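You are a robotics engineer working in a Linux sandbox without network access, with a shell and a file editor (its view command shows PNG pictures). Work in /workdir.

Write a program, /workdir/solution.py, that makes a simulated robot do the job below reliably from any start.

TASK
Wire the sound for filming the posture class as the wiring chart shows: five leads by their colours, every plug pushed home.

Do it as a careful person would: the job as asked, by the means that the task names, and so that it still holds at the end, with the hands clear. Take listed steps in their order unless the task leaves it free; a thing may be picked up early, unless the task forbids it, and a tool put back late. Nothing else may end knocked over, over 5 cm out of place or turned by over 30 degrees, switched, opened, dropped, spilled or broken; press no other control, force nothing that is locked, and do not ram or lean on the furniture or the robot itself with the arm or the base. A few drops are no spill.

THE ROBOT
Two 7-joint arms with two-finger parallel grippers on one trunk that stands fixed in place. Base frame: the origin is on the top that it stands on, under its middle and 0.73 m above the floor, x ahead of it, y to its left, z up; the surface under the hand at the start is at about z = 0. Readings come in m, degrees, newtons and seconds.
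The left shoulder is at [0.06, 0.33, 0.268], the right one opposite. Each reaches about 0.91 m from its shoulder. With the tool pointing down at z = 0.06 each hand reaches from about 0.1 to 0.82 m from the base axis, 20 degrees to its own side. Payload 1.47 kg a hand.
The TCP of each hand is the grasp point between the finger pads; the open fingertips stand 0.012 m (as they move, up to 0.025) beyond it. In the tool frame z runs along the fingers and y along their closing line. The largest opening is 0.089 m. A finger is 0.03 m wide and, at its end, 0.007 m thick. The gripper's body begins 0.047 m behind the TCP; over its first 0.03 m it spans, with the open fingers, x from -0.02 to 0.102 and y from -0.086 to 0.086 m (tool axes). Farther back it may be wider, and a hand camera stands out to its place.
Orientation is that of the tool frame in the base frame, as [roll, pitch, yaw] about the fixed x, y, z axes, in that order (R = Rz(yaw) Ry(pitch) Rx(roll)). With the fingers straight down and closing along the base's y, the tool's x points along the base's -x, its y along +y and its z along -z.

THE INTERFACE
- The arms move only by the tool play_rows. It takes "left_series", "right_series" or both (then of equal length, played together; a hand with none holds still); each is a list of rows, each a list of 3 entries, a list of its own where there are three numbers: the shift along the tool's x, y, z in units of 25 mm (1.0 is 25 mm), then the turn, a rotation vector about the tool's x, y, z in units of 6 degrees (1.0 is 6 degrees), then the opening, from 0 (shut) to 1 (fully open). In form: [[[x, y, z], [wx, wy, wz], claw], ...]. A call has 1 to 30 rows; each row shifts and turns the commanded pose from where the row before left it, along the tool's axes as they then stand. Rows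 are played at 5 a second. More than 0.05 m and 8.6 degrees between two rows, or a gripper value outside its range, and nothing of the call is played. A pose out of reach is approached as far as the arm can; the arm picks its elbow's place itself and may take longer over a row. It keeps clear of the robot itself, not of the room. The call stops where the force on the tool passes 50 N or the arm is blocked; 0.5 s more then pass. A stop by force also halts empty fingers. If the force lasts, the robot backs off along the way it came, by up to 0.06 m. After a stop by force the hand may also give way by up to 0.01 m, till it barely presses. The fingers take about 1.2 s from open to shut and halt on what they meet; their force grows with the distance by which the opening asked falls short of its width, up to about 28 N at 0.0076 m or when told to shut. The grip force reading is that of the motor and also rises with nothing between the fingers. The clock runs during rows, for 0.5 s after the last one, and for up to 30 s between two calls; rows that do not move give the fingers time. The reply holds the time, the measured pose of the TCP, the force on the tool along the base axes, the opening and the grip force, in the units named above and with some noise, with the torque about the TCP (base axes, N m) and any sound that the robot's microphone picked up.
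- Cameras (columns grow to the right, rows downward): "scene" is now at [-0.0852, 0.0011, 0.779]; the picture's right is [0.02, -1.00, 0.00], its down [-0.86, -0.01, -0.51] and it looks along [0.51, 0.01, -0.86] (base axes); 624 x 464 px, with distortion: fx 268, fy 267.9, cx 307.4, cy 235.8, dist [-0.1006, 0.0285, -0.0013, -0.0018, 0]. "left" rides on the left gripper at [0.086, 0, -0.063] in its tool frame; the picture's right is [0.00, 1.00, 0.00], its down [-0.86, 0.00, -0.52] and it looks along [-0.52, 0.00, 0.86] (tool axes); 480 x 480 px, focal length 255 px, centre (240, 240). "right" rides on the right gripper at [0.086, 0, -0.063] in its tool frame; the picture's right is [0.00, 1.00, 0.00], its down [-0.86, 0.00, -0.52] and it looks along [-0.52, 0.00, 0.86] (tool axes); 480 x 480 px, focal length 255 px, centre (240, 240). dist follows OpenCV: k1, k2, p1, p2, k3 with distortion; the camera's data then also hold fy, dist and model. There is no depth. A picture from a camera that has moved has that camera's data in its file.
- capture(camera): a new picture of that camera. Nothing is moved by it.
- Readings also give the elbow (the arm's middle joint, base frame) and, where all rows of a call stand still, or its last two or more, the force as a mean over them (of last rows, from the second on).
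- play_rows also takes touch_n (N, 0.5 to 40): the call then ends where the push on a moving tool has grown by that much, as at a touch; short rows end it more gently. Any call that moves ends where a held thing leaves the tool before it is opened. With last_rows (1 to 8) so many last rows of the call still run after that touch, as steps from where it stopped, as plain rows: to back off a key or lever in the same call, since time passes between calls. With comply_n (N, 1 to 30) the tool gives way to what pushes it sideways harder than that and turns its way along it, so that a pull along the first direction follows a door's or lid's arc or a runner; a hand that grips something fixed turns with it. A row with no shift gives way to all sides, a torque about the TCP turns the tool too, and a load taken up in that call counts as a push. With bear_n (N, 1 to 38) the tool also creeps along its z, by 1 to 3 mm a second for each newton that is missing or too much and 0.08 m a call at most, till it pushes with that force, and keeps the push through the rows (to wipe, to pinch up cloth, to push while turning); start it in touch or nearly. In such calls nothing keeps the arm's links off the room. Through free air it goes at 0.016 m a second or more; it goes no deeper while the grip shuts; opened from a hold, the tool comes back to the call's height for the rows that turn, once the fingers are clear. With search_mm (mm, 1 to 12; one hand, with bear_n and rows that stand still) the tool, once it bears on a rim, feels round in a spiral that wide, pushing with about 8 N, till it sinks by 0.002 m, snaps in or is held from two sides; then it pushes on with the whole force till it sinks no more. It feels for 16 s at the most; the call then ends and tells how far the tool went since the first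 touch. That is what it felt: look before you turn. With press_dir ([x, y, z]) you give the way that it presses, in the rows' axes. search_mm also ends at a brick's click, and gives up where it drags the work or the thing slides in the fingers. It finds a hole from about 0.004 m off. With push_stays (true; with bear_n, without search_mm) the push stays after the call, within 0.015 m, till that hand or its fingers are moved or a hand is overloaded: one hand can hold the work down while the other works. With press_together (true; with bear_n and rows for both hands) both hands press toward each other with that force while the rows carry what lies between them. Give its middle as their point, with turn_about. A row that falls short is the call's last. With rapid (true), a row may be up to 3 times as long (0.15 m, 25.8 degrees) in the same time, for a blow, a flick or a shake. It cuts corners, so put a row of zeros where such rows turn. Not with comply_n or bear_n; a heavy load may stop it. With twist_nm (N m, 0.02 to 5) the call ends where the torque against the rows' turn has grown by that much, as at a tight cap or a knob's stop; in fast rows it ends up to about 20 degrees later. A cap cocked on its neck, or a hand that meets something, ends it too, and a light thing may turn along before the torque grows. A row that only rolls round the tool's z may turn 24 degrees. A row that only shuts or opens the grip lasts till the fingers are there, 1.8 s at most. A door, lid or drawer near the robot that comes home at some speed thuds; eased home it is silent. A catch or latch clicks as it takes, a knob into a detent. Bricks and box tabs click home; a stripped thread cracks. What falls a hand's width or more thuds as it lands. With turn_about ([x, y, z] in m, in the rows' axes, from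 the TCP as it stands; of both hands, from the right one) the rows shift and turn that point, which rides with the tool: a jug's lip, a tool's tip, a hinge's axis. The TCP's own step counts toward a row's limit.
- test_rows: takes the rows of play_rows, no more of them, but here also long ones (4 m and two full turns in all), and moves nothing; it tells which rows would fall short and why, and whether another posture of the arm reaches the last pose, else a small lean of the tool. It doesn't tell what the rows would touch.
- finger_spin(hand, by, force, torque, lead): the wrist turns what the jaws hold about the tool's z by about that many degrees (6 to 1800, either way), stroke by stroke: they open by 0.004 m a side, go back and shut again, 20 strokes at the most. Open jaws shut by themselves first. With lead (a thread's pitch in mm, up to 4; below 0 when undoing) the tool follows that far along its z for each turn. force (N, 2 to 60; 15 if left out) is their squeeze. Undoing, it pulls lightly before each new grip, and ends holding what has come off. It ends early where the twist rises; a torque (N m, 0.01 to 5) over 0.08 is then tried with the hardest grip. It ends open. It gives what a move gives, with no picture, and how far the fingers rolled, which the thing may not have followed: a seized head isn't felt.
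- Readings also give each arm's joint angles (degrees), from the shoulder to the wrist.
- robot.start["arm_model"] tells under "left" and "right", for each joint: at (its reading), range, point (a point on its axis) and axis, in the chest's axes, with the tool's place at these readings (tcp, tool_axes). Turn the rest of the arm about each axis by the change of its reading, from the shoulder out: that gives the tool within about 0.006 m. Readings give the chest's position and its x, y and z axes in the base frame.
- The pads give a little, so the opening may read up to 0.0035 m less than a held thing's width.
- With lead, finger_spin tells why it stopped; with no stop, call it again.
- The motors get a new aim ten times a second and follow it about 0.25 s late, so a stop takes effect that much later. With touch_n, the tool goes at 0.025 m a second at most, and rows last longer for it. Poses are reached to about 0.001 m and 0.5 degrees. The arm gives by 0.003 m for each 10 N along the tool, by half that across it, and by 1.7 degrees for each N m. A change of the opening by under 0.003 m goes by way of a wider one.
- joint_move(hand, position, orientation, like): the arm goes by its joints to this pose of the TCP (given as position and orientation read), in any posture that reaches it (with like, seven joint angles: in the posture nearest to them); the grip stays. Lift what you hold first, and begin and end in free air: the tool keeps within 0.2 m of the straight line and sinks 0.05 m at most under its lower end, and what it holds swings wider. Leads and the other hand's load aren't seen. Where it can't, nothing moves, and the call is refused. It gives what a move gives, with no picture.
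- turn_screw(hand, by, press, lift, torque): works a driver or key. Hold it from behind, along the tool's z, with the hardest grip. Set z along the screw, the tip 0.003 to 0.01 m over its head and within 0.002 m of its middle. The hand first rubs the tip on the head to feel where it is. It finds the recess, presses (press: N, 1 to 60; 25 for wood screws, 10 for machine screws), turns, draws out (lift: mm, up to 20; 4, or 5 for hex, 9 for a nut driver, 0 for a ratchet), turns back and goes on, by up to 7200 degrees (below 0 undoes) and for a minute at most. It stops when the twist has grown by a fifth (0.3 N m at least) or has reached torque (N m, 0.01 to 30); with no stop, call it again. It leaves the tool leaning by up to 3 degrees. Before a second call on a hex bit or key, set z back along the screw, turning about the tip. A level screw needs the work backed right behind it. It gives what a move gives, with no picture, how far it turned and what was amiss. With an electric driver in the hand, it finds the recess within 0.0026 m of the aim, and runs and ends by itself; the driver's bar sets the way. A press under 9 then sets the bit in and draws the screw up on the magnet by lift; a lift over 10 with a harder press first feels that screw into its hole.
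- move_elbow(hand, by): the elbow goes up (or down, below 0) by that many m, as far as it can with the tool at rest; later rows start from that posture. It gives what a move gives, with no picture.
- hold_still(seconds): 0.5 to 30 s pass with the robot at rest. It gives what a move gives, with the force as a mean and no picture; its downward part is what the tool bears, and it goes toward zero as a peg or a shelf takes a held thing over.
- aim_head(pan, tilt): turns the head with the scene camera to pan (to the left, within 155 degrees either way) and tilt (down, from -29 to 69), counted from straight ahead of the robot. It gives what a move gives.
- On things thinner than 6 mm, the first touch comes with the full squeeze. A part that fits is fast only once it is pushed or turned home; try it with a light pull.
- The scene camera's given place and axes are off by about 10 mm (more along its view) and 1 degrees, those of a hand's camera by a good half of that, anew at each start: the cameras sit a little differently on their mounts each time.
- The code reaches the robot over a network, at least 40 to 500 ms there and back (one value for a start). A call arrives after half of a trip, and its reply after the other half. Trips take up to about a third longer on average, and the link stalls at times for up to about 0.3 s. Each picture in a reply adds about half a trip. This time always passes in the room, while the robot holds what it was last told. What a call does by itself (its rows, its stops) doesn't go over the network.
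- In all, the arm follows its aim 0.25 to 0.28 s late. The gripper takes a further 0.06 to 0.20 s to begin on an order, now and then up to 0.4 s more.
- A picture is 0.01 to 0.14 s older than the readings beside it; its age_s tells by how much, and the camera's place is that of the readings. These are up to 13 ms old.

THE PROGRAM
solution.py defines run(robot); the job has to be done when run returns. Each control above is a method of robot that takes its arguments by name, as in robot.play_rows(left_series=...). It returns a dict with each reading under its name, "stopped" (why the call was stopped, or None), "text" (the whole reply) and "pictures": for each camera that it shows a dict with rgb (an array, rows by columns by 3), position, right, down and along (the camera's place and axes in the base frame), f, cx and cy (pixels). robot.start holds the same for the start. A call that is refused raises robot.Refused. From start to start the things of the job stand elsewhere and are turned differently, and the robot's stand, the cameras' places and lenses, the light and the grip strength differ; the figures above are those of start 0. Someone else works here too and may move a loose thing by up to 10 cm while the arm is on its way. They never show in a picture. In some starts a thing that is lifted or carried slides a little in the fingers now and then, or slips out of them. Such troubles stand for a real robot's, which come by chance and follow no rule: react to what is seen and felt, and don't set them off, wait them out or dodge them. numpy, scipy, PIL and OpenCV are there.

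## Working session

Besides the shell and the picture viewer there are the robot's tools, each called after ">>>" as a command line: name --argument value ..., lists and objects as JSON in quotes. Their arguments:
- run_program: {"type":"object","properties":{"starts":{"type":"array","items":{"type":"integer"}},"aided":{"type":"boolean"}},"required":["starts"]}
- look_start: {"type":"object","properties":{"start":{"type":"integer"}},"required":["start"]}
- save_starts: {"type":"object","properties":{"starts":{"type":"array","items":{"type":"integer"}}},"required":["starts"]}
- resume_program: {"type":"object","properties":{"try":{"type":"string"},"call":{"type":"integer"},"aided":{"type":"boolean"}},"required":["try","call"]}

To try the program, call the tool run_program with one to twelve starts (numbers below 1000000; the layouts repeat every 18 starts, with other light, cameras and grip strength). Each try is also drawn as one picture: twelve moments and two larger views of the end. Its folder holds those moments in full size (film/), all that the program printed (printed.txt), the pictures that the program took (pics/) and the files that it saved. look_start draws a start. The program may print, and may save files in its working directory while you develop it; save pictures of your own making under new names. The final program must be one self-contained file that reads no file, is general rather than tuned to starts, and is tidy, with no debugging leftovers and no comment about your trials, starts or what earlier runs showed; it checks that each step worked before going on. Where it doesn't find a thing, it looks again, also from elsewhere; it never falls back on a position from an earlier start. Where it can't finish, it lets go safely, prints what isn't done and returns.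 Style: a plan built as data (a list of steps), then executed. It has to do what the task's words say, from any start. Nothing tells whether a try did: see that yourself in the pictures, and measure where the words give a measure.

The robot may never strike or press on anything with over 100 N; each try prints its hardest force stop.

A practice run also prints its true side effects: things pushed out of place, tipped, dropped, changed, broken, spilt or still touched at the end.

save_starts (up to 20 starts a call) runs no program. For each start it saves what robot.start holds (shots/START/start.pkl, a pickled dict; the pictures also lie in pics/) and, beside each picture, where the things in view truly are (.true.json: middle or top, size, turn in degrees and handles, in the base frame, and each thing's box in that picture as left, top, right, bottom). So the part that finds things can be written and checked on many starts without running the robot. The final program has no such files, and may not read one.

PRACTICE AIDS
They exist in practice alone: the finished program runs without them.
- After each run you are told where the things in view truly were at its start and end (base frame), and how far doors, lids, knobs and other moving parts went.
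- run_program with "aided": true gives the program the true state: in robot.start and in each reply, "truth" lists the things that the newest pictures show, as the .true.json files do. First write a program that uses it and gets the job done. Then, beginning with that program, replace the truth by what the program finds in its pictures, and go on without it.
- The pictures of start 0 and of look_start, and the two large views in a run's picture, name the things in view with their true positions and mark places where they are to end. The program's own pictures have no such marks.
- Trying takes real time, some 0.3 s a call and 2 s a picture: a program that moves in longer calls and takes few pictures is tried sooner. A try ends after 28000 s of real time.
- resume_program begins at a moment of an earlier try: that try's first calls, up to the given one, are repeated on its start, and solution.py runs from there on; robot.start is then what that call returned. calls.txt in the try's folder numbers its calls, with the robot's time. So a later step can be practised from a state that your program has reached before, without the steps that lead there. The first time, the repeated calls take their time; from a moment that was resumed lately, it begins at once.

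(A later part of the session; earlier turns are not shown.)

```bash
cd /workdir && sed -n 1,420p src/p4.py
```

```text
# ---------------------------------------------------------------- grasps

GRIP_BACK = 0.022
SHIFT_LIFT = 0.04


@dataclass(frozen=True)
class Grasp:
    """A way to take a lying plug: how far behind its shoulder, and how the hand is turned, leant and rolled.

    Farther back the grasp is on the cable, which may lie aside of the plug's axis and bend away from it.
    """
    back: float = GRIP_BACK
    skew: float = 0
    lean: float = 50
    roll: float = 0
    aside: float = 0
    bend: float = 0

    @property
    def on_cable(self):
        return np.hypot(self.back, self.aside) > BODY + RELIEF

    @property
    def penalty(self):
        place = 2.5 + 15 * np.hypot(self.back, self.aside) if self.on_cable else 50 * abs(self.back - 0.016)
        return place + abs(wrap(2 * self.skew)) / 6.5 + abs(self.roll) / 4

    @property
    def tread(self):
        """Half the length over which the pads come down beside the plug."""
        return 0.008 if self.lean > 40 else 0.016

    def width(self, lead):
        return 2 * (CABLE_RADIUS if self.on_cable else lead.radius)

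    def gap(self, lead):
        a, play = np.radians(self.skew), 0.005 if self.on_cable else 0.002 if self.roll else 0.0035
        return self.width(lead) / abs(np.cos(a)) + 2 * (self.tread * abs(np.tan(a)) + play)

    def spot(self, plug):
        return np.r_[(plug.at(-self.back) + self.aside * np.cross(UP, plug.direction))[:2], self.width(plug.lead) / 2]

    def azimuth(self, plug):
        return azimuth_of(plug.direction) + self.bend + self.skew

    def pose(self, plug):
        """The hand's pose with the fingers astride the plug and their lowest corner just off the table."""
        roll = axis_rotation(heading(self.azimuth(plug)), np.radians(self.roll))
        R = roll @ leaning(self.azimuth(plug), self.lean)
        p = self.spot(plug) - R @ [-FINGER_HALF * np.sign(self.lean), 0, FINGER_END]
        outer = self.gap(plug.lead) / 2 + FINGER_THICK
        lowest = min((p + R @ [x, y, FINGER_END])[2] for x, y in product((-FINGER_HALF, FINGER_HALF), (-outer, outer)))
        return p + roll[:, 2] * (0.0008 - lowest) / roll[2, 2], R

    def squared(self, plug):
        """The plug as it lies once the pads have shut on it."""
        direction = heading(azimuth_of(plug.direction) + wrap(2 * self.skew) / 2)
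        return Plug(plug.lead, plug.at(-self.back) + direction * self.back, direction)

    def crowding(self, plug, views):
        """Square millimetres of stray cable under the fingers and between them."""
        grid = level_grid(np.r_[self.spot(plug)[:2], 0.003], self.tread - 0.001, self.gap(plug.lead) / 2 + FINGER_THICK,
                          0.001, self.azimuth(plug))
        if self.on_cable or self.back > BODY:
            return covered(views, grid, leads=set(LEADS) - {plug.lead}).sum()
        return covered(views, grid, plug).sum()


APPROACH_PENALTIES = {0: 0, 15: 0.4, -15: 0.6, 30: 1.2, -30: 2.5, 45: 3, -45: 5}
PLUGGING_GRASPS = [Grasp(skew=skew) for skew in (0, 6, -6, 12, -12)]
SHIFTING_GRASPS = [Grasp(back, skew + reverse, lean, roll)
                   for back, reverse in product((0.022, 0.014, 0.006, 0.033), (0, 180))
                   for skew, lean, roll in [*product((0, 15, -15, 30, -30), (50, 25, 0), (0,)),
                                            *product((0, 15, -15), (0, 25), (10, -10, 18, -18))]]


def cable_grasps(plug, views):
    """Grasps along the cable behind the plug."""
    left, path = np.cross(UP, plug.direction), list(cable_behind(views, plug))[1:-1:2]
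    return [Grasp(dot(plug.shoulder - point, plug.direction), reverse, lean, 0,
                  dot(point - plug.shoulder, left), azimuth - azimuth_of(plug.direction))
            for (point, azimuth), reverse, lean in product(path, (0, 180), (0, 30))]


def upright_pose(held, place, approach):
    """The hand's pose, reaching in towards that azimuth, with the held plug upright and its shoulder at the place."""
    R = leaning(approach + 180, -40)
    pointing = R @ held.direction
    R = axis_rotation(unit(pointing - UP), np.pi) @ axis_rotation(pointing, np.pi) @ R
    return place - R @ held.shoulder, R


def in_tool(plug, pose):
    return plug.carried(pose, (np.zeros(3), np.eye(3)))


def in_room(held, pose):
    return held.carried((np.zeros(3), np.eye(3)), pose)


def at_level(pose, z):
    return np.r_[pose[0][:2], z], pose[1]


def effort(plug, place):
    """How much of a move it is from where a plug lies to another place."""
    return norm(place.at(-GRIP_BACK) - plug.at(-GRIP_BACK)) / 0.06 + abs(np.degrees(angle_about(UP, plug.direction, place.direction))) / 25


def picking_stops(pose, height):
    """Stops to look at a plug, take it and lift it to that height, each with the room that it needs."""
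    return [(shifted(pose, UP * 0.09), 0.012), (shifted(pose, UP * 0.035), 0.0005), (pose, 0.0005),
            (at_level(pose, height), 0.015 if height > 0.1 else 0.0005)]


def plugging_stops(held, socket, approach):
    """Stops backwards: with the plug home, over the socket, and in the air before it."""
    home = upright_pose(held, socket.place, approach)
    hover = shifted(home, UP * (held.lead.pin + 0.012))
    before = at_level(shifted(hover, -heading(approach) * 0.07), max(CARRY_HEIGHT, hover[0][2]))
    return [(home, 0.0005), (hover, 0.004), (before, 0.015)]


@dataclass
class Move:
    """A planned pick; without an approach the plug is only to be shifted to a better place."""
    cost: float
    arm: Arm
    grasp: Grasp
    posture: np.ndarray
    approach: float = None


class HoleFinder:
    """What is believed about where the hole's mouth lies from the pin's tip: ahead, to the left and upwards.

    A light tap stops on the panel or, near the hole, lower down in its funnel; each tap narrows the belief.
    """

    STEP = 0.00025

    def __init__(self, lead, doubt):
        self.width, self.depth = lead.pin_radius * 1.2, lead.pin_radius * 1.3
        self.ahead, self.left, self.up = np.meshgrid(*(np.arange(-reach, reach, self.STEP) for reach in (0.011, 0.004, 0.005)), indexing="ij")
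        self.belief = np.prod([(1 + (offset / spread) ** 2) ** -power for offset, spread, power in
                               ((self.ahead, doubt, 1.2), (self.left, 0.001, 2), (self.up + 0.0005, 0.0014, 3))], axis=0)

    def miss(self, spot):
        return np.hypot(self.ahead - spot[0], self.left - spot[1])

    def aim(self):
        """The most promising spot for the next tap, at the likeliest level of the panel."""
        best = ndimage.gaussian_filter(self.belief.sum(axis=2), 0.35 * self.width / self.STEP, mode="constant").argmax()
        return np.array([self.ahead[..., 0].flat[best], self.left[..., 0].flat[best], np.average(self.up, weights=self.belief)])

    def note_tap(self, spot):
        """Takes in where a tap stopped; gives the chance that the pin is in the funnel."""
        miss = self.miss(spot)
        level = self.up - self.depth * np.maximum(1 - miss / self.width, 0)
        self.belief *= np.exp(-0.5 * ((spot[2] - level) / 0.0004) ** 2) + 0.01 + 0.3 * ((miss < 0.0007) & (spot[2] < level))
        self.belief /= self.belief.sum()
        return self.belief[miss < 0.6 * self.width].sum()

    def note_refusal(self, spot):
        """Takes in that the pin did not slide in when it was pressed here."""
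        self.belief *= np.clip(self.miss(spot) / (0.6 * self.width), 0.45, 1) ** 3


# ---------------------------------------------------------------- the workplace

SURVEY_STANDS = [((0.33, 0.25, 0.34), 0, 10), ((0.42, 0.40, 0.35), 120, 5), ((0.38, 0.04, 0.31), 50, 10),
                 ((0.17, -0.04, 0.21), 25, 58), ((0.3, -0.2, 0.34), 0, 10)]
MORE_SURVEY_STANDS = [((0.46, 0.44, 0.38), 150, 5), ((0.3, 0.46, 0.33), 0, 20), ((0.24, -0.3, 0.23), 10, 50),
                      ((0.44, -0.3, 0.38), 60, 0)]
OVERVIEW_STANDS = [((0.25, 0.21, 0.38), 0, 12)]
MORE_OVERVIEW_STANDS = [((0.38, 0.3, 0.38), 0, 5), ((0.3, 0.46, 0.36), 0, 10), ((0.16, 0.06, 0.33), 0, 5), ((0.36, 0.04, 0.34), 30, 5)]


class Cell:
    """The robot at its table, with what it has seen there."""

    def __init__(self, robot):
        self.robot, self.reading = robot, robot.start
        self.arms = {name: Arm(self, name) for name in HANDS}
        self.sockets, self.views, self.snapped = {}, [], False

    def call(self, control, **arguments):
        try:
            reply = getattr(self.robot, control)(**arguments)
        except self.robot.Refused as refusal:
            log("refused", control, refusal, np.round(arguments.get("like", 0)), [a.joints.round() for a in self.arms.values()], arguments.get("hand"))  #DEV
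            raise Refusal(f"{control} was refused: {refusal}") from None
        self.reading = {**self.reading, **reply}
        self.snapped |= "snap" in reply["text"]
        watch(self, control, reply)  #DEV
        return reply

    def anchors(self, lead):
        """Where the lead rises from the sockets that it is plugged into."""
        return [socket.place + UP * (BODY + RELIEF) for socket in self.sockets.values() if socket.lead == lead]

    def obstacles(self):
        """Upright boxes over the devices, the chart, the plugs that stand in sockets and the things to the right."""
        wall = (0.95, 0, 0, 0.25, 1.0, 1.5)
        if len(self.sockets) < len(PANELS):
            return [wall, (0.46, 0, 0, 0.14, 0.55, 0.12), (0.48, 0.33, 0, 0.12, 0.18, 0.19), (0.78, 0, 0, 0.25, 1.0, 0.28),
                    (0.4, -0.8, 0, 0.25, 0.42, 0.06)]
        x, y, _ = self.sockets["MUSIC"].place
        return [wall, (x + 0.3, y + 0.04, 0, 0.18, 0.22, 0.1), (x + 0.3, y + 0.04, 0, 0.135, 0.22, 0.27),
                (0.3, y - 0.8, 0, 0.2, 0.42, 0.055), (0.7, -0.9, 0, 0.2, 0.42, 0.3)] + self.device_boxes()

    def device_boxes(self):
        standing = [(*socket.place[:2], 0, socket.lead.radius, socket.lead.radius, socket.place[2] + BODY + RELIEF)
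                    for socket in self.sockets.values() if socket.lead]
        return standing + [box for socket in self.sockets.values() for box in socket.device_boxes()]

    def among_leads(self, places, allowed=0.0):
        """Whether a hand at these places would be low over the devices, where the plugged leads arch."""
        front = min((socket.place[0] - 0.03 for socket in self.sockets.values() if socket.lead), default=np.inf)
        return (places[:, 0] > max(front, allowed + 0.02)) & (np.abs(places[:, 1]) < 0.5) & (places[:, 2] < 0.27)

    # ------------------------------------------------------------ looking

    def looks(self, stands):
        """Pictures from stands of (camera place, azimuth, tilt), given for the left arm and mirrored for the right."""
        views = []
        for arm in sorted(self.arms.values(), key=lambda arm: arm.side * arm.pose[0][1]):
            for (x, y, z), azimuth, tilt in stands:
                for make_room in (y < 0.2, True):
                    try:
                        if make_room:
                            arm.other.park()
                        arm.go(camera_pose((x, y * arm.side, z), azimuth * arm.side, tilt))
                        arm.set_gap(FULL_GAP)
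                        views.append(arm.look())
                        break
                    except Setback:
                        log("stand", (x, y, z))  #DEV
                        continue
        return views

    def survey(self):
        """Finds and names the empty sockets; the first time, it also learns how the hand cameras sit."""
        arms, sightings, views, found = list(self.arms.values()), [], [], {}
        wanted = {label for label in PANELS if label not in self.sockets or not self.sockets[label].lead}
        for stands in (SURVEY_STANDS, MORE_SURVEY_STANDS):
            new = self.looks(stands)
            views += new
            sightings += [(view, pixel) for view in new
                          for pixel in find_rings(view, np.array([0.45, 0, 0.045]), 0.2, 0.58, scales=(0.93, 1.1))]
            if sightings and not self.sockets:
                for tolerance in (0.014, 0.004):
                    calibrate(arms, group_sightings(sightings, tolerance, 2))
            if sightings:
                found = name_sockets(group_sightings(sightings, 0.002, 2), 0.45 if self.sockets else 0.25)
            if wanted <= set(found):
                break
        log("survey", {k: ((v.place - self.sockets[k].place) * 1000).round() for k, v in found.items() if k in self.sockets})  #DEV
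        if not self.sockets:
            if not wanted <= set(found):
                raise Setback("not all of the sockets were found")
            for arm in arms:
                arm.white = colour_cast([view for view in views if view.arm is arm])
            self.sockets = found
        moved = [found[label] for label in wanted & set(found) if norm(found[label].place - self.sockets[label].place) < 0.16]
        for socket in moved:
            self.relocate(self.sockets[socket.label], socket.place, socket.turn)
        for socket in moved:
            self.sockets[socket.label].place = socket.place

    def relocate(self, socket, place, turn):
        """Notes a socket's new place; the other sockets of the mixer go with it."""
        R, old, by = axis_rotation(UP, np.radians(turn - socket.turn)), socket.place, turn - socket.turn
        for other in self.sockets.values():
            if other is socket or other.on_mixer and socket.on_mixer:
                other.place, other.turn = place + R @ (other.place - old), other.turn + by

    def track(self, socket):
        """Checks a socket's place in the last pictures; if its ring is not there, the devices are surveyed afresh."""
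        places = [view.at_height(pixel, socket.place[2]) for view, pixel in self.ring_sightings(socket, self.views)]
        if places and norm(np.mean(places, axis=0) - socket.place) < 0.008:
            self.relocate(socket, np.mean(places, axis=0), socket.turn)
        else:
            self.survey()

    def ring_sightings(self, socket, views):
        """The socket's ring in those pictures that show it about where it was; farther off, its label must suit."""
        sightings = []
        for view in views:
            for pixel in find_rings(view, socket.place, 0.008, 0.008, least=0.8)[:1]:
                place = view.at_height(pixel, socket.place[2])
                if norm(place - socket.place) < 0.005 or read_label(place, [view], list(PANELS))[0].argmax() == list(PANELS).index(socket.label):
                    sightings.append((view, pixel))
        return sightings

    def loose_plugs(self, lead, views):
        """The lead's plugs that lie on the table, the surest first; what shows on other things or in a socket is none."""
        plugs, things = [], self.obstacles()
        seen = [(score, plug, view) for view in views for score, plug in lying_plugs(view, lead) if score > 0.68]
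        for _, plug, view in sorted(seen, key=lambda sighting: -sighting[0]):
            middle = plug.at(-BODY / 2)
            apart = all(norm(middle - other.at(-BODY / 2)) > 0.015 for other in plugs)
            sight_line = np.linspace(middle + UP * 0.006, view.place, 200)
            if apart and box_distance(sight_line, things).min() > 0:
                plugs.append(plug)
        return plugs

    def find_plugs(self, lead):
        """Looks over the table, and from more places if need be, for the lead's ends that are not plugged in."""
        wanted = 2 - len(self.anchors(lead))
        self.views = self.looks(OVERVIEW_STANDS)
        plugs = self.loose_plugs(lead, self.views)
        if len(plugs) < wanted:
            self.views += self.looks(MORE_OVERVIEW_STANDS)
            plugs = self.loose_plugs(lead, self.views)
        return plugs[:wanted]

    # ------------------------------------------------------------ planning

    def has_room(self, grasp, plug):
        """Whether the hand fits at the plug, and the plug can turn square to the pads."""
        (p, R), balls, boxes = grasp.pose(plug), hand_balls(grasp.gap(plug.lead)), self.obstacles()
        tip = grasp.squared(plug).at(plug.lead.pin)
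        return ((box_distance(p + balls[:, :3] @ R.T, boxes) - balls[:, 3]).min() > 0.0005
                and (grasp.skew % 180 == 0 or box_distance(tip, boxes) > 0.003))

    def ranked(self, grasps, plug, views, most_crowding):
        """The grasps that have room and are not too crowded, as (penalty, grasp), the best first."""
        crowded = [(grasp.crowding(plug, views), grasp) for grasp in grasps if self.has_room(grasp, plug)]
        return sorted(((grasp.penalty + crowding / 4, grasp) for crowding, grasp in crowded if crowding <= most_crowding),
                      key=lambda pair: pair[0])

    def plugging_routes(self, arm, held, socket):
        """The ways from the air before the socket into it, as (cost, approach, posture before it), the best first."""
        found = []
        for approach, penalty in APPROACH_PENALTIES.items():
            chains, costs = arm.routes(plugging_stops(held, socket, approach), gap=2 * held.lead.radius + 0.009, other_at=Arm.PARKED)
            penalty += 2 * socket.failed_approaches.count(approach)
            found += [(cost + penalty, approach, chain[-1]) for chain, cost in zip(chains[::4], costs[::4])]
        return sorted(found, key=lambda route: route[0])

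    def plan_plugging(self, plug, socket, views, arms, inertia=0.0):
        """The best way to take the plug so that it can go straight into the socket, if there is one that is not awkward."""
        grasps, moves = self.ranked(PLUGGING_GRASPS, plug, views, 12)[:4 if views else 1], []
        for arm in arms:
            ends, pairs = None, []
            for penalty, grasp in grasps:
                pose = grasp.pose(plug)
                held = in_tool(grasp.squared(plug), pose)
                chains, costs = arm.routes(picking_stops(pose, CARRY_HEIGHT), gap=grasp.gap(plug.lead), other_at=Arm.PARKED)
                if len(chains) and ends is None:
                    ends = self.plugging_routes(arm, held, socket)
                for (chain, cost), (more, approach, before) in product(zip(chains[::3], costs[::3]), ends or []):
                    total = penalty + cost + more + norm(before - chain[-1]) / 60 + inertia * norm(chain[0] - arm.joints)
                    if total < 22 + 2 * len(socket.failed_approaches):
                        pairs.append((Move(total, arm, grasp, chain[0], approach), chain[-1], before, held))
            pairs.sort(key=lambda pair: pair[0].cost)
            moves += islice((move for move, lifted, before, held in pairs[:10] + pairs[10:400:6]
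                             if arm.line_is_clear(lifted, before, held, gap=2 * plug.lead.radius, other_at=Arm.PARKED)), 1)
        return min(moves, key=lambda move: move.cost, default=None)

    def plan_shifting(self, plug, views, arms, inertia=0.0):
        """The best way to take the plug or its cable at all, if there is one."""
        best = None
        for (penalty, grasp), arm in product(self.ranked(SHIFTING_GRASPS + cable_grasps(plug, views), plug, views, 70), arms):
            if best is not None and penalty + 0.5 > best.cost:
                break
            pose = grasp.pose(plug)
            chains, costs = arm.routes(picking_stops(pose, pose[0][2] + SHIFT_LIFT), gap=grasp.gap(plug.lead), other_at=Arm.PARKED)
            costs = costs + penalty + inertia * norm(chains[:, 0] - arm.joints)
            if len(chains) and (best is None or costs.min() < best.cost):
                best = Move(costs.min(), arm, grasp, chains[costs.argmin(), 0])
        return best

    def plan_move(self, plug, socket, views, present=None):
        """A move into the socket, or else to a better place; an arm that is present is preferred, and as it stands."""
        choices = [([present], 0.02)] * bool(present) + [(list(self.arms.values()), 0.0)]
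        for arms, inertia in choices:
            move = self.plan_plugging(plug, socket, views, arms, inertia)
            if move:
                return move
        for arms, inertia in choices:
            move = self.plan_shifting(plug, views, arms, inertia)
            if move:
                return move
        raise Setback(f"no hand can get at the {plug.lead.colour} plug")

    def free_places(self, plug):
        """Places to lay the plug, clear of cables and within its lead's reach, as (cost, plug), the best first."""
        front = self.sockets["MUSIC"].place[0] - 0.08
        table = level_grid(np.array([0.24, 0, 0.003]), 0.2, 0.45, 0.003)
        clutter = covered(self.views, table, leads=set(LEADS) - {plug.lead}) + 0.3 * covered(self.views, table, plug, [plug.lead])
        clutter, anchors, places = cv2.blur(clutter, (17, 17)), self.anchors(plug.lead), []
        for row, column, turn in product(range(0, len(table), 6), range(0, table.shape[1], 9), (0, 25, -25, 50, -50, 80, -80)):
            spot, direction = np.r_[table[row, column, :2], plug.lead.radius], heading(azimuth_of(plug.direction) + turn)
            reach = all(norm(spot - anchor) < max(0.27, norm(plug.shoulder - anchor)) for anchor in anchors)
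            if reach and 0.15 < spot[0] < front and abs(spot[1]) < 0.38:
                place = Plug(plug.lead, spot + direction * GRIP_BACK, direction)
                backwards = max(dot(plug.shoulder - place.shoulder, plug.direction), 0)
                places.append((effort(plug, place) + backwards / 0.05 + 150 * clutter[row, column], place))
        return sorted(places, key=lambda pair: pair[0])

    def resting_places(self, plug, socket):
        """The free places to try: first those from which the plug goes easily into the socket, then those on the way."""
        places = self.free_places(plug)
        rated = ((cost, place, self.plan_plugging(place, socket, [], self.arms.values())) for cost, place in places[:500] if socket)
        handy = sorted(islice(((cost + move.cost, place) for cost, place, move in rated if move), 25), key=lambda pair: pair[0])
        if handy:
            places.sort(key=lambda pair: pair[0] + 2 * effort(pair[1], handy[0][1]))
        return [place for _, place in handy + places[:400]]

    # ------------------------------------------------------------ taking and laying down

    def look_closely(self, arm, plug):
        """The lying plug as the hand over it sees it, and that picture."""
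        view = arm.look()
        score, seen = match_plug(view, view.tint(plug.lead), plug.lead, plug.at(-0.016), UP,
                                 heading(azimuth_of(plug.direction) + np.arange(-40, 41, 10.0)))
        seen, misfit = fit_plug(seen, [view], np.array([0.01, 0.01, 0.0001, 0.5, 0.002]))
```

```bash
cd /workdir && sed -n 420,800p src/p4.py; cat src/dev.py src/res.py src/x_a.py
```

```text
        seen, misfit = fit_plug(seen, [view], np.array([0.01, 0.01, 0.0001, 0.5, 0.002]))
        log("close", round(score, 2), round(misfit, 3), ((seen.shoulder - plug.shoulder) * 1000).round(), truth(self, seen))  #DEV
        if score < 0.5 or misfit > 0.08:
            raise Setback(f"the {plug.lead.colour} plug is not where it was seen")
        return seen, view

    def close_in(self, plug, socket):
        """Brings a hand over the plug and measures it from there; gives the plug and the move to make."""
        move = self.plan_move(plug, socket, self.views)
        for _ in range(3):
            arm = move.arm
            log("move", plug.shoulder.round(3), round(float(azimuth_of(plug.direction))), arm.name, move.grasp, move.approach, round(move.cost, 1), move.posture.round())  #DEV
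            arm.other.park()
            arm.set_gap(0.055)
            arm.travel([move.posture])
            if move.grasp.on_cable:
                return plug, move
            plug, view = self.look_closely(arm, plug)
            move = self.plan_move(plug, socket, [view], arm)
            if move.arm is arm:
                log("then", move.grasp, move.approach, round(move.cost, 1), round(np.abs(move.posture - arm.joints).max()))  #DEV
                if np.abs(move.posture - arm.joints).max() > 45:
                    arm.rise(0.2)
                if np.abs(move.posture - arm.joints).max() > 12:
                    arm.travel([move.posture])
                return plug, move
            arm.rise(CARRY_HEIGHT)
        raise Setback(f"no steady way to take the {plug.lead.colour} plug was found")

    def pick(self, plug, move):
        """Takes the plug; tells whether it sits well enough in the fingers to be plugged in."""
        arm, grasp, width = move.arm, move.grasp, move.grasp.width(plug.lead)
        arm.slide(shifted(grasp.pose(plug), UP * 0.085))
        if not grasp.on_cable:
            seen, _ = self.look_closely(arm, plug)
            if norm(seen.shoulder - plug.shoulder) > 0.008:
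                raise Setback(f"the {plug.lead.colour} plug has moved")
            plug = seen
        pose = grasp.pose(plug)
        arm.set_gap(grasp.gap(plug.lead))
        if arm.slide(shifted(pose, UP * 0.015), touch_n=6):
            raise Setback(f"the hand met something over the {plug.lead.colour} plug")
        arm.slide(pose, step=0.003, touch_n=4)
        arm.set_gap(0.0)
        short = arm.pose[0][2] - pose[0][2]
        log("shut", arm.gap, ((arm.pose[0] - pose[0]) * 1000).round(1), truth(self, plug))  #DEV
        if not 0.3 * width < arm.gap < width + 0.002:
            raise Setback(f"the fingers shut to {arm.gap * 1000:.0f} mm on the {plug.lead.colour} lead")
        arm.holding = Hold(plug, pose, arm.gap, in_tool(grasp.squared(plug), arm.pose))
        return move.approach is not None and width - 0.0015 < arm.gap < width + 0.0007 and short < 0.002

    def lay_down(self, arm, socket=None):
        """Lays the held plug on a free part of the table, if possible so that it can be taken for the socket."""
        plug, taken = arm.holding.plug, arm.holding.pose
        arm.rise(taken[0][2] + SHIFT_LIFT)
        arm.check_hold()
        for place in self.resting_places(plug, socket):
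            R = axis_rotation(UP, angle_about(UP, plug.direction, place.direction))
            pose = place.shoulder + R @ (taken[0] - plug.shoulder) + UP * 0.001, R @ taken[1]
            chains, costs = arm.routes([(pose, 0.005), (shifted(pose, UP * (SHIFT_LIFT if arm.pose[0][2] < 0.1 else 0.1)), 0.012)])
            goals = chains[np.argsort(costs + norm(chains[:, -1] - arm.joints) / 40)[:24:3], -1]
            goals = [goal for goal in goals if arm.line_is_clear(arm.joints, goal, arm.holding.held)]
            if goals:
                log("lay", place.shoulder.round(3), round(float(azimuth_of(place.direction))))  #DEV
                arm.travel(goals)
                arm.slide(pose, step=0.005, touch_n=3)
                arm.let_go(arm.gap + 0.009)
                return arm.rise(CARRY_HEIGHT)
        raise Setback(f"there is no free place for the {plug.lead.colour} plug")

    def recover(self):
        """After a setback: lays down what is still held, if need be right where it was taken, and takes the hands up."""
        for arm in self.arms.values():
            if arm.holding:
                try:
                    self.lay_down(arm)
                except Setback:
                    log("recover: no place")  #DEV
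                    if arm.gap > 0.001:
                        arm.slide((np.r_[arm.holding.pose[0][:2], arm.pose[0][2]], arm.pose[1]), touch_n=5)
                        arm.slide(at_level(arm.pose, arm.holding.pose[0][2]), step=0.005, touch_n=3)
            if arm.opening == 0:
                arm.let_go(min(arm.gap + 0.012, FULL_GAP))
            arm.rise(CARRY_HEIGHT)

    # ------------------------------------------------------------ plugging in

    def line_up(self, arm, socket, approach):
        """Measures the plug in the fingers and the ring under it; gives the hand's pose with the plug home."""
        hold, lead = arm.holding, arm.holding.held.lead
        for _ in range(3):
            if arm.slide(plugging_stops(hold.held, socket, approach)[1][0], touch_n=8):
                raise Setback(f"the hand met something on its way to {socket.label}")
            arm.check_hold()
            view, guess = arm.look(), in_room(hold.held, arm.pose)
            plug = held_plug(view, guess)
            if plug is None:
                raise Setback(f"the {lead.colour} plug cannot be made out in the fingers")
            slid = dot(plug.shoulder - guess.shoulder, guess.direction)
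            hold.held = in_tool(Plug(lead, plug.at(lead.pin) - guess.direction * lead.pin, guess.direction), arm.pose)
            sightings = self.ring_sightings(socket, [view])
            off = view.at_height(sightings[0][1], socket.place[2]) - socket.place if sightings else np.zeros(3)
            log("cover", {l.colour: round(covered(self.views + [view], level_grid(socket.place + UP * 0.003, 0.009, 0.009, 0.001), leads=[l]).sum()) for l in LEADS if covered(self.views + [view], level_grid(socket.place + UP * 0.003, 0.009, 0.009, 0.001), leads=[l]).sum() > 2})  #DEV
            log("hover slid", round(slid * 1000, 1), "side", round(dot(plug.at(lead.pin) - guess.shoulder, arm.pose[1][:, 1]) * 1000, 1), "ring", (off * 1000).round(1) if sightings else None, truth(self, plug), brief(arm))  #DEV
            if sightings:
                along = unit(view.ray(sightings[0][1]) * [1, 1, 0])
                self.relocate(socket, socket.place + off - along * np.clip(dot(off, along), -0.001, 0.001), socket.turn)
            if abs(slid) < 0.003 and norm(off) < 0.004:
                return upright_pose(hold.held, socket.place, approach)
        raise Setback(f"the {lead.colour} plug does not stay put over {socket.label}")

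    def feel_in(self, arm, mouth, approach):
        """Taps with the pin round the hand's pose for the hole's mouth until it slides in; gives how far ahead that was."""
        lead = arm.holding.held.lead
        finder, axes = HoleFinder(lead, 0.002), np.stack([heading(approach), heading(approach + 90), UP], axis=1)

        def spot():
            return (arm.pose[0] - mouth[0]) @ axes

        for _ in range(18):
            aim = finder.aim()
            over = shifted(mouth, axes @ aim + UP * 0.002)
            arm.slide(shifted(over, UP * 0.002), step=0.004)
            arm.slide(over, step=0.002)
            arm.slide(shifted(over, -UP * (0.0045 + finder.depth)), step=0.0007, touch_n=1.5)
            arm.check_hold()
            chance = finder.note_tap(spot())
            log("  tap", (aim * 1000).round(1), (spot() * 1000).round(1), round(chance, 2), brief(arm))  #DEV
            if chance > 0.5 or spot()[2] < aim[2] - finder.depth:
                level = aim[2] - finder.depth
                arm.slide(at_level(arm.pose, mouth[0][2] + level - 0.004), step=0.001, touch_n=6)
                log("  try", (spot() * 1000).round(1), brief(arm))  #DEV
                if spot()[2] < level - 0.002:
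                    return spot()[0]
                finder.note_refusal(spot())
            arm.slide(shifted(arm.pose, UP * max(aim[2] + 0.002 - spot()[2], 0.002)), step=0.004)
        raise Setback("the pin did not find the hole")

    def straighten(self, arm, ahead):
        """A hole found well ahead of its place means a leaning plug: the hand turns about the pin's tip to right it."""
        plug = in_room(arm.holding.held, arm.pose)
        lean = (ahead - np.clip(ahead, -0.0015, 0.0015)) / (GRIP_BACK + plug.lead.pin)
        if abs(lean) > 0.015:
            (p, R), tip = arm.pose, plug.at(plug.lead.pin) - unit(arm.pose[1][:, 2] * [1, 1, 0]) * ahead
            turn = axis_rotation(unit(np.cross(R[:, 2], UP)), np.clip(lean, -0.14, 0.14))
            arm.slide((tip + turn @ (p - tip), turn @ R), step=0.002)
            log("straighten", round(np.degrees(lean), 1), truth(self, plug), brief(arm))  #DEV

    def press(self, arm, floor, idle_force, most_force):
        """Pushes the plug down step by step, giving way to side forces, until it snaps in and bears; gives the last push."""
        self.snapped, push, line = False, np.zeros(3), arm.pose[0]
        while push[2] < (15 if self.snapped else most_force) and arm.pose[0][2] > floor:
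            give = np.clip(0.0002 * push, -0.0012, 0.0012) * (norm(push[:2]) > 1.2)
            line = line + give / 2
            sideways = (give + 0.6 * (line - arm.pose[0])) * [1, 1, 0]
            arm.slide(shifted(arm.pose, sideways - UP * (0.002 if self.snapped else 0.003)), step=0.002, rest=3)
            arm.check_hold()
            push = arm.reading("force") - idle_force
            log("  push", ((arm.pose[0] - [*line[:2], floor + 0.008]) * 1000).round(1), brief(arm))  #DEV
        arm.slide(shifted(arm.pose, UP * 0.0002 * max(push[2] - 3, 0)), step=0.002)
        return push[2]

    def press_afresh(self, arm, socket, home):
        """With the fingers open round a plug that stands in its socket: takes it higher up and pushes it home."""
        arm.slide(shifted(home, UP * 0.009 + unit(home[1][:, 2] * [1, 1, 0]) * 0.004), step=0.004, rest=3)
        idle_force = arm.reading("force")
        arm.set_gap(0.0)
        self.press(arm, home[0][2] - 0.006, idle_force, 27)
        socket.home = self.snapped
        log("AFRESH", socket.label, socket.home, truth(self, Plug(socket.lead, socket.place, -UP)))  #DEV
        arm.let_go(2 * socket.lead.radius + 0.009)

    def back_out(self, arm, lead):
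        """Draws the open hand back along its fingers, feeling for a loop of cable round them, until no loop can reach."""
        start, back = arm.pose, -arm.pose[1][:, 2]
        arm.slide(shifted(start, UP * 0.015 + unit(back * [1, 1, 0]) * 0.04))
        far = len(self.anchors(lead)) == 2 and len(arm.options(shifted(start, back * 0.23))[0])
        end = shifted(start, back * (0.23 if far else 0.135))
        for swerve in ((0, 0, 0), (0, 0.06, 0), (0, -0.06, 0), (0.06, 0, 0), (-0.06, 0, 0)):
            if not arm.slide(shifted(end, start[1] @ swerve), touch_n=2.5):
                return
            log("SNAG", (arm.pose[0] - start[0]).round(3), brief(arm)); arm.look()  #DEV
            arm.slide(shifted(arm.pose, -back * 0.02))
        raise Setback("a cable holds the hand back")

    def plug_in(self, arm, socket):
        """Carries the held plug to the socket, pushes it home and lets go."""
        lead = arm.holding.held.lead
        arm.rise(CARRY_HEIGHT)
        arm.check_hold()
        routes = sorted(self.plugging_routes(arm, arm.holding.held, socket), key=lambda route: route[0] + norm(route[2] - arm.joints) / 60)
        _, approach, _ = routes[arm.travel([before for _, _, before in routes[:60]])]
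        log("before", approach, arm.joints.round(), brief(arm))  #DEV
        arm.check_hold()
        arm.look()  #DEV
        try:
            home = self.line_up(arm, socket, approach)
            self.call("hold_still", seconds=0.8)
            idle_force = arm.reading("force")
            self.straighten(arm, self.feel_in(arm, shifted(home, UP * lead.pin), approach))
            push = self.press(arm, home[0][2] - 0.008, idle_force, 19)
            if not self.snapped and (push < 6 or arm.pose[0][2] > home[0][2] + 0.55 * lead.pin):
                raise Setback(f"the {lead.colour} plug did not go into {socket.label}")
        except Setback:
            socket.failed_approaches.append(approach)
            _, (hover, _), (before, _) = plugging_stops(arm.holding.held, socket, approach)
            arm.slide(at_level(arm.pose, max(hover[0][2], arm.pose[0][2])), step=0.005)
            arm.slide(before)
            raise
        socket.lead, socket.home = lead, self.snapped
        arm.look()  #DEV
        log("DONE", socket.label, socket.home, truth(self, Plug(lead, socket.place, -UP)))  #DEV
        arm.let_go(2 * lead.radius + 0.009)
        if not socket.home:
            self.press_afresh(arm, socket, at_level(arm.pose, home[0][2]))
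        self.back_out(arm, lead)
        arm.look()  #DEV

    def push_home(self, socket):
        """Comes back to a plug that stands in its socket but has not snapped in."""
        lying = Plug(socket.lead, UP * socket.lead.radius, heading(0))
        held = in_tool(lying, Grasp().pose(lying))
        routes = [(*route, arm) for arm in self.arms.values() for route in self.plugging_routes(arm, held, socket)]
        if not routes:
            raise Setback(f"no hand can get at the plug in {socket.label}")
        _, approach, before, arm = min(routes, key=lambda route: route[0])
        socket.failed_approaches.append(approach)
        home = upright_pose(held, socket.place, approach)
        arm.other.park()
        arm.set_gap(2 * socket.lead.radius + 0.012)
        arm.travel([before])
        arm.slide(shifted(home, UP * 0.03 - heading(approach) * 0.04))
        if not arm.slide(shifted(home, UP * 0.009), touch_n=3):
            self.press_afresh(arm, socket, home)
        self.back_out(arm, socket.lead)

    def connect(self, lead, label, partner):
        """Plugs an end of the lead into the socket, first shifting that end if it cannot be taken as it lies."""
        socket = self.sockets[label]
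        if socket.lead:
            return socket.home or self.push_home(socket)
        for _ in range(4):
            log("==", lead.colour, label, "t", self.reading["time"])  #DEV
            plugs = self.find_plugs(lead)
            if not plugs:
                raise Setback(f"no loose {lead.colour} plug is to be seen")
            self.track(socket)
            side = np.sign(socket.place[1] - self.sockets[partner].place[1])
            plug, move = self.close_in(max(plugs, key=lambda plug: side * plug.shoulder[1]), socket)
            if self.pick(plug, move):
                return self.plug_in(move.arm, socket)
            self.lay_down(move.arm, socket)
        raise Setback(f"the {lead.colour} plug could not be taken so that it fits {label}")

    # ------------------------------------------------------------ before and after

    def set_back(self, socket, by):
        """Lifts a small device by its sides and puts it down that much farther back."""
        choices, width = [], 2 * PANELS[socket.label].blocks[0][2]
        for arm, lean in product(self.arms.values(), (-20, -30, 45, 55, 65)):
            grip = np.r_[socket.place[:2], 0.031], leaning(socket.turn + 180 * (lean < 0), lean)
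            stops = [(shifted(grip, -grip[1][:, 2] * 0.1), 0.015), (grip, -0.002), (shifted(grip, heading(socket.turn) * by), -np.inf)]
            chains, costs = arm.routes(stops, gap=width + 0.008, other_at=Arm.PARKED)
            choices += [(cost, arm, chain[0], stops) for chain, cost in zip(chains, costs)]
        if not choices:
            raise Setback(f"no hand can get at the device with {socket.label}")
        _, arm, posture, ((_, _), (grip, _), (place, _)) = min(choices, key=lambda choice: choice[0])
        log("set back", socket.label, by, arm.name, posture.round(), grip[1][:, 2].round(2))  #DEV
        arm.other.park()
        arm.set_gap(width + 0.008)
        arm.travel([posture])
        if arm.slide(grip, touch_n=5):
            raise Setback(f"the hand met something at the device with {socket.label}")
        arm.set_gap(0.0)
        log("gripped", brief(arm)); arm.look()  #DEV
        if abs(arm.gap - width) < 0.01:
            arm.slide(shifted(grip, UP * 0.012), step=0.004)
            arm.slide(shifted(place, UP * 0.012), step=0.005, touch_n=8)
            arm.slide(at_level(arm.pose, place[0][2] - 0.004), step=0.002, touch_n=6)
            self.relocate(socket, socket.place + (arm.pose[0] - grip[0]) * [1, 1, 0], socket.turn)
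        arm.let_go(width + 0.008)
        arm.slide(shifted(arm.pose, -grip[1][:, 2] * 0.1))
        arm.look()  #DEV
        self.survey()

    def free_trapped_leads(self):
        """Where a cable runs under a small device, sets the device back off it, since it would be dragged along."""
        self.views = self.looks(OVERVIEW_STANDS)
        tails = [plug.at(-np.arange(0.045, 0.13, 0.005)) for lead in LEADS for plug in self.loose_plugs(lead, self.views)[:2]]
        for socket in list(self.sockets.values()):
            under = [point for tail in tails for point in tail if box_distance(point, socket.device_boxes()[:1]) == 0]
            if under and not socket.on_mixer:
                depth = dot(np.array(under) - socket.place, heading(socket.turn)).max() - PANELS[socket.label].blocks[0][0]
                self.set_back(socket, min(depth + 0.015, 0.042))

    def top_first(self, leads):
        """The leads in an order in which those on top come first, else as near to the given one as may be."""
        under = {lead: overlaid(self.views, lead) for lead in leads}
        log("overlay", [(a.colour, b.colour, round(v)) for a in leads for b, v in under[a].items() if v > 2])  #DEV
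        return min(permutations(leads), key=lambda order: sum(min(under[first][later], 20) + 2 * (leads.index(first) > leads.index(later))
                                                              for first, later in combinations(order, 2)))

    def inspect(self):
        """Looks whether the plugs are still in: a socket is empty again if its ring shows with no plug over it."""
        self.views = self.looks(OVERVIEW_STANDS)
        for socket in self.sockets.values():
            body = socket.place + UP * np.linspace(0.006, 0.024, 7)[None, :, None]
            if socket.lead and self.ring_sightings(socket, self.views) and all(
                    view.sample(view.tint(socket.lead), body).mean() < 0.2 for view in self.views):
                log("EMPTY AGAIN", socket.label)  #DEV
                socket.lead, socket.home = None, False

    def withdraw(self):
        for arm in self.arms.values():
            arm.rise(CARRY_HEIGHT)
            arm.park()


# ---------------------------------------------------------------- the job

CHART = {GREEN: ("MUSIC OUT", "MUSIC"), BLUE: ("CAM IN", "CAM"), YELLOW: ("CLIP OUT", "CLIP"),
         PURPLE: ("SPKR IN", "SPKR"), RED: ("MIC OUT", "MIC")}


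@dataclass
class Step:
    """A piece of the job in words, and the method of the cell, with its arguments, that does it."""
    words: str
    action: object
    arguments: tuple = ()


PREPARING = [Step("find the sockets", Cell.survey)]
FREEING = [Step("free the leads that run under a device", Cell.free_trapped_leads)]
FINISHING = [Step("take the hands clear", Cell.withdraw)]
ROUNDS, TRIES, TIME_LIMIT = 4, 2, 5000
TIME_LIMIT = 1900  #DEV


def wiring_plan(cell):
    """The steps still to do, lead by lead; each lead goes into its device first, which keeps the cable off the mixer."""
    steps = [Step(f"plug the {lead.colour} lead into {label}", Cell.connect, (lead, label, partner))
             for lead in cell.top_first(list(CHART)) for label, partner in permutations(CHART[lead]) if not cell.sockets[label].home]
    return steps and steps + [Step("look the wiring over", Cell.inspect)]


def execute(cell, plan):
    """Carries out the steps in turn; a step that meets a setback is tried again, and then passed over."""
    for step in plan:
        for _ in range(TRIES):
            if cell.reading["time"] > TIME_LIMIT and step not in FINISHING:
                break
            try:
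                step.action(cell, *step.arguments)
                break
            except Setback as setback:
                log("SETBACK", step.words, setback)  #DEV
                print(f"Setback in the step '{step.words}': {setback}.")
                with suppress(Setback):
                    cell.recover()


def run(robot):
    cell = Cell(robot)
    for arm in cell.arms.values():
        arm.rise(0.28)
    execute(cell, PREPARING)
    if cell.sockets:
        execute(cell, FREEING)
        for _ in range(ROUNDS):
            execute(cell, wiring_plan(cell))
    execute(cell, FINISHING)
    missing = [label for label in PANELS if label not in cell.sockets or not cell.sockets[label].home]
    print("Not done: no plug is home in " + ", ".join(missing) + "." if missing else "All ten plugs are home.")
import re  #DEV
LOG=open('log.txt','w')  #DEV
def log(*a): print(re.sub(' +',' ',' '.join(str(x) for x in a)).replace('\n',''),file=LOG,flush=True)  #DEV
def truth(cell,plug):  #DEV
    T=[t for t in cell.reading.get('truth',[]) if t['name']==plug.lead.colour+' plug']  #DEV
    c=plug.at((plug.lead.pin-0.038)/2)  #DEV
    if T: t=min(T,key=lambda t:norm(np.array(t['centre'])-c)); return 'TRUE '+str(((t['centre']-c)*1000).round(1))+' tilt '+str(t['tilt'])  #DEV
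def brief(arm):  #DEV
    r=arm.cell.reading  #DEV
    return f"F={r[arm.name+'_force']} gap={arm.gap} "+' '.join(re.findall(r'heard: [a-z, ]+',r['text']))+' '+re.sub(r'stopped in row \d+ \(\w+ hand\): ','',r['stopped'] or '')[:14]  #DEV
Grasp.__repr__=lambda g:f'G({g.back*1000:.0f},{g.skew},{g.lean},{g.roll})'+('C' if g.on_cable else '')  #DEV
SEEN={}  #DEV
def watch(cell,control,reply):  #DEV
    for t in reply.get('truth',[]):  #DEV
        if 'plug' in t['name'] or 'roller' in t['name'] or 'lead' in t['name'] or 'centre' not in t: continue  #DEV
        a=SEEN.setdefault(t['name'],[t,t]); c=np.array(t['centre'])  #DEV
        if norm(c-a[1]['centre'])>0.008 or abs(wrap(t.get('yaw',0)-a[1].get('yaw',0)))>6:  #DEV
            log('MOVED',t['name'],'t',cell.reading['time'],'total',((c-a[0]['centre'])*1000).round(),wrap(t.get('yaw',0)-a[0].get('yaw',0))); a[1]=t  #DEV
    if 'thud' in reply['text']: log('THUD',cell.reading['time'])  #DEV
import pickle,sys,os
class Proxy:
    def __init__(s,robot,start): s.__dict__.update(robot=robot,start=start)
    def __getattr__(s,k): return getattr(s.robot,k)
def resumed(robot,run,s,plugged=()):
    st=pickle.load(open(f'/workdir/shots/{s%18}/start.pkl','rb')); r=robot.hold_still(seconds=.5)
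    cell=Cell(Proxy(robot,{**st,**r})); now=r['time']; f=f'/workdir/runs/{run:03d}_start{s}/state.pkl'
    if os.path.exists(f):
        S=pickle.load(open(f,'rb')); K,A=S[max(t for t in S if t<=now+.1)]
        cell.sockets={k:Socket(k,p,t,{l.colour:l for l in LEADS}.get(c),h,fa) for k,(p,t,c,h,fa) in K.items()}
    else:
        K,A=pickle.load(open(f'/workdir/v/cell{run}_{s}.pkl','rb')); cell.sockets={k:Socket(k,*x) for k,x in K.items()}; t=0
        for l in open(f'/workdir/runs/{run:03d}_start{s}/log.txt'):
            if l.startswith('=='): t=float(l.split()[-1]); lead=[x for x in LEADS if x.colour==l.split()[1]][0]
            if t>now: break
            if l.startswith('DONE'): x=re.match(r'DONE (.*) (True|False)',l); cell.sockets[x[1]].lead=lead; cell.sockets[x[1]].home=x[2]=='True'
    for a,(mo,w) in zip(cell.arms.values(),A):
        a.mount,a.white=mo,w
        if r[a.name+'_gripper_force']>10: a.opening=0.0
    return cell
def things(cell,*names): return [(t['name'],t['centre'],t.get('yaw'),t.get('tilt')) for t in cell.reading.get('truth',[]) if any(n in t['name'] for n in names)]
def run(robot):
    cell=resumed(robot,23,6); R,Lf=cell.arms['right'],cell.arms['left']
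    def show(s): Lf.look(); print(s,R.pose[0].round(3),brief(R),[(x[1],x[3]) for x in things(cell,'purple lead')],[x[1] for x in things(cell,'purple plug')][:1])
    R.slide(shifted(R.pose,np.array([0,.06,0.02])))
    p,Q=Lf.pose; local=Q.T@(np.array([.345,.172,.022])-p)
    def stuck(): return Lf.pose[0]+Lf.pose[1]@local
    Lf.slide(shifted(Lf.pose,np.array([-.04,0,.08])),step=.01); show('up')
    home=Lf.pose
    def turned(axis,deg):
        T=axis_rotation(np.array(axis,float),np.radians(deg)); s=home[0]+home[1]@local
        return s+T@(home[0]-s),T@home[1]
    def tug(limit):
        p0=R.pose; d=unit(R.pose[0]-stuck())
        hit=R.slide(shifted(R.pose,d*.12),step=.005,touch_n=limit); show(f'tug {hit}')
        if hit: R.slide(shifted(R.pose,-d*.015))
        return hit
    for axis,deg in (([1,0,0],-35),([1,0,0],-60),([0,0,1],45),([0,0,1],80)):
        Lf.slide(turned(axis,deg),touch_n=8); print(axis,deg,Lf.pose[1][:,2].round(2))
        if not (tug(8) and tug(14)): break
```

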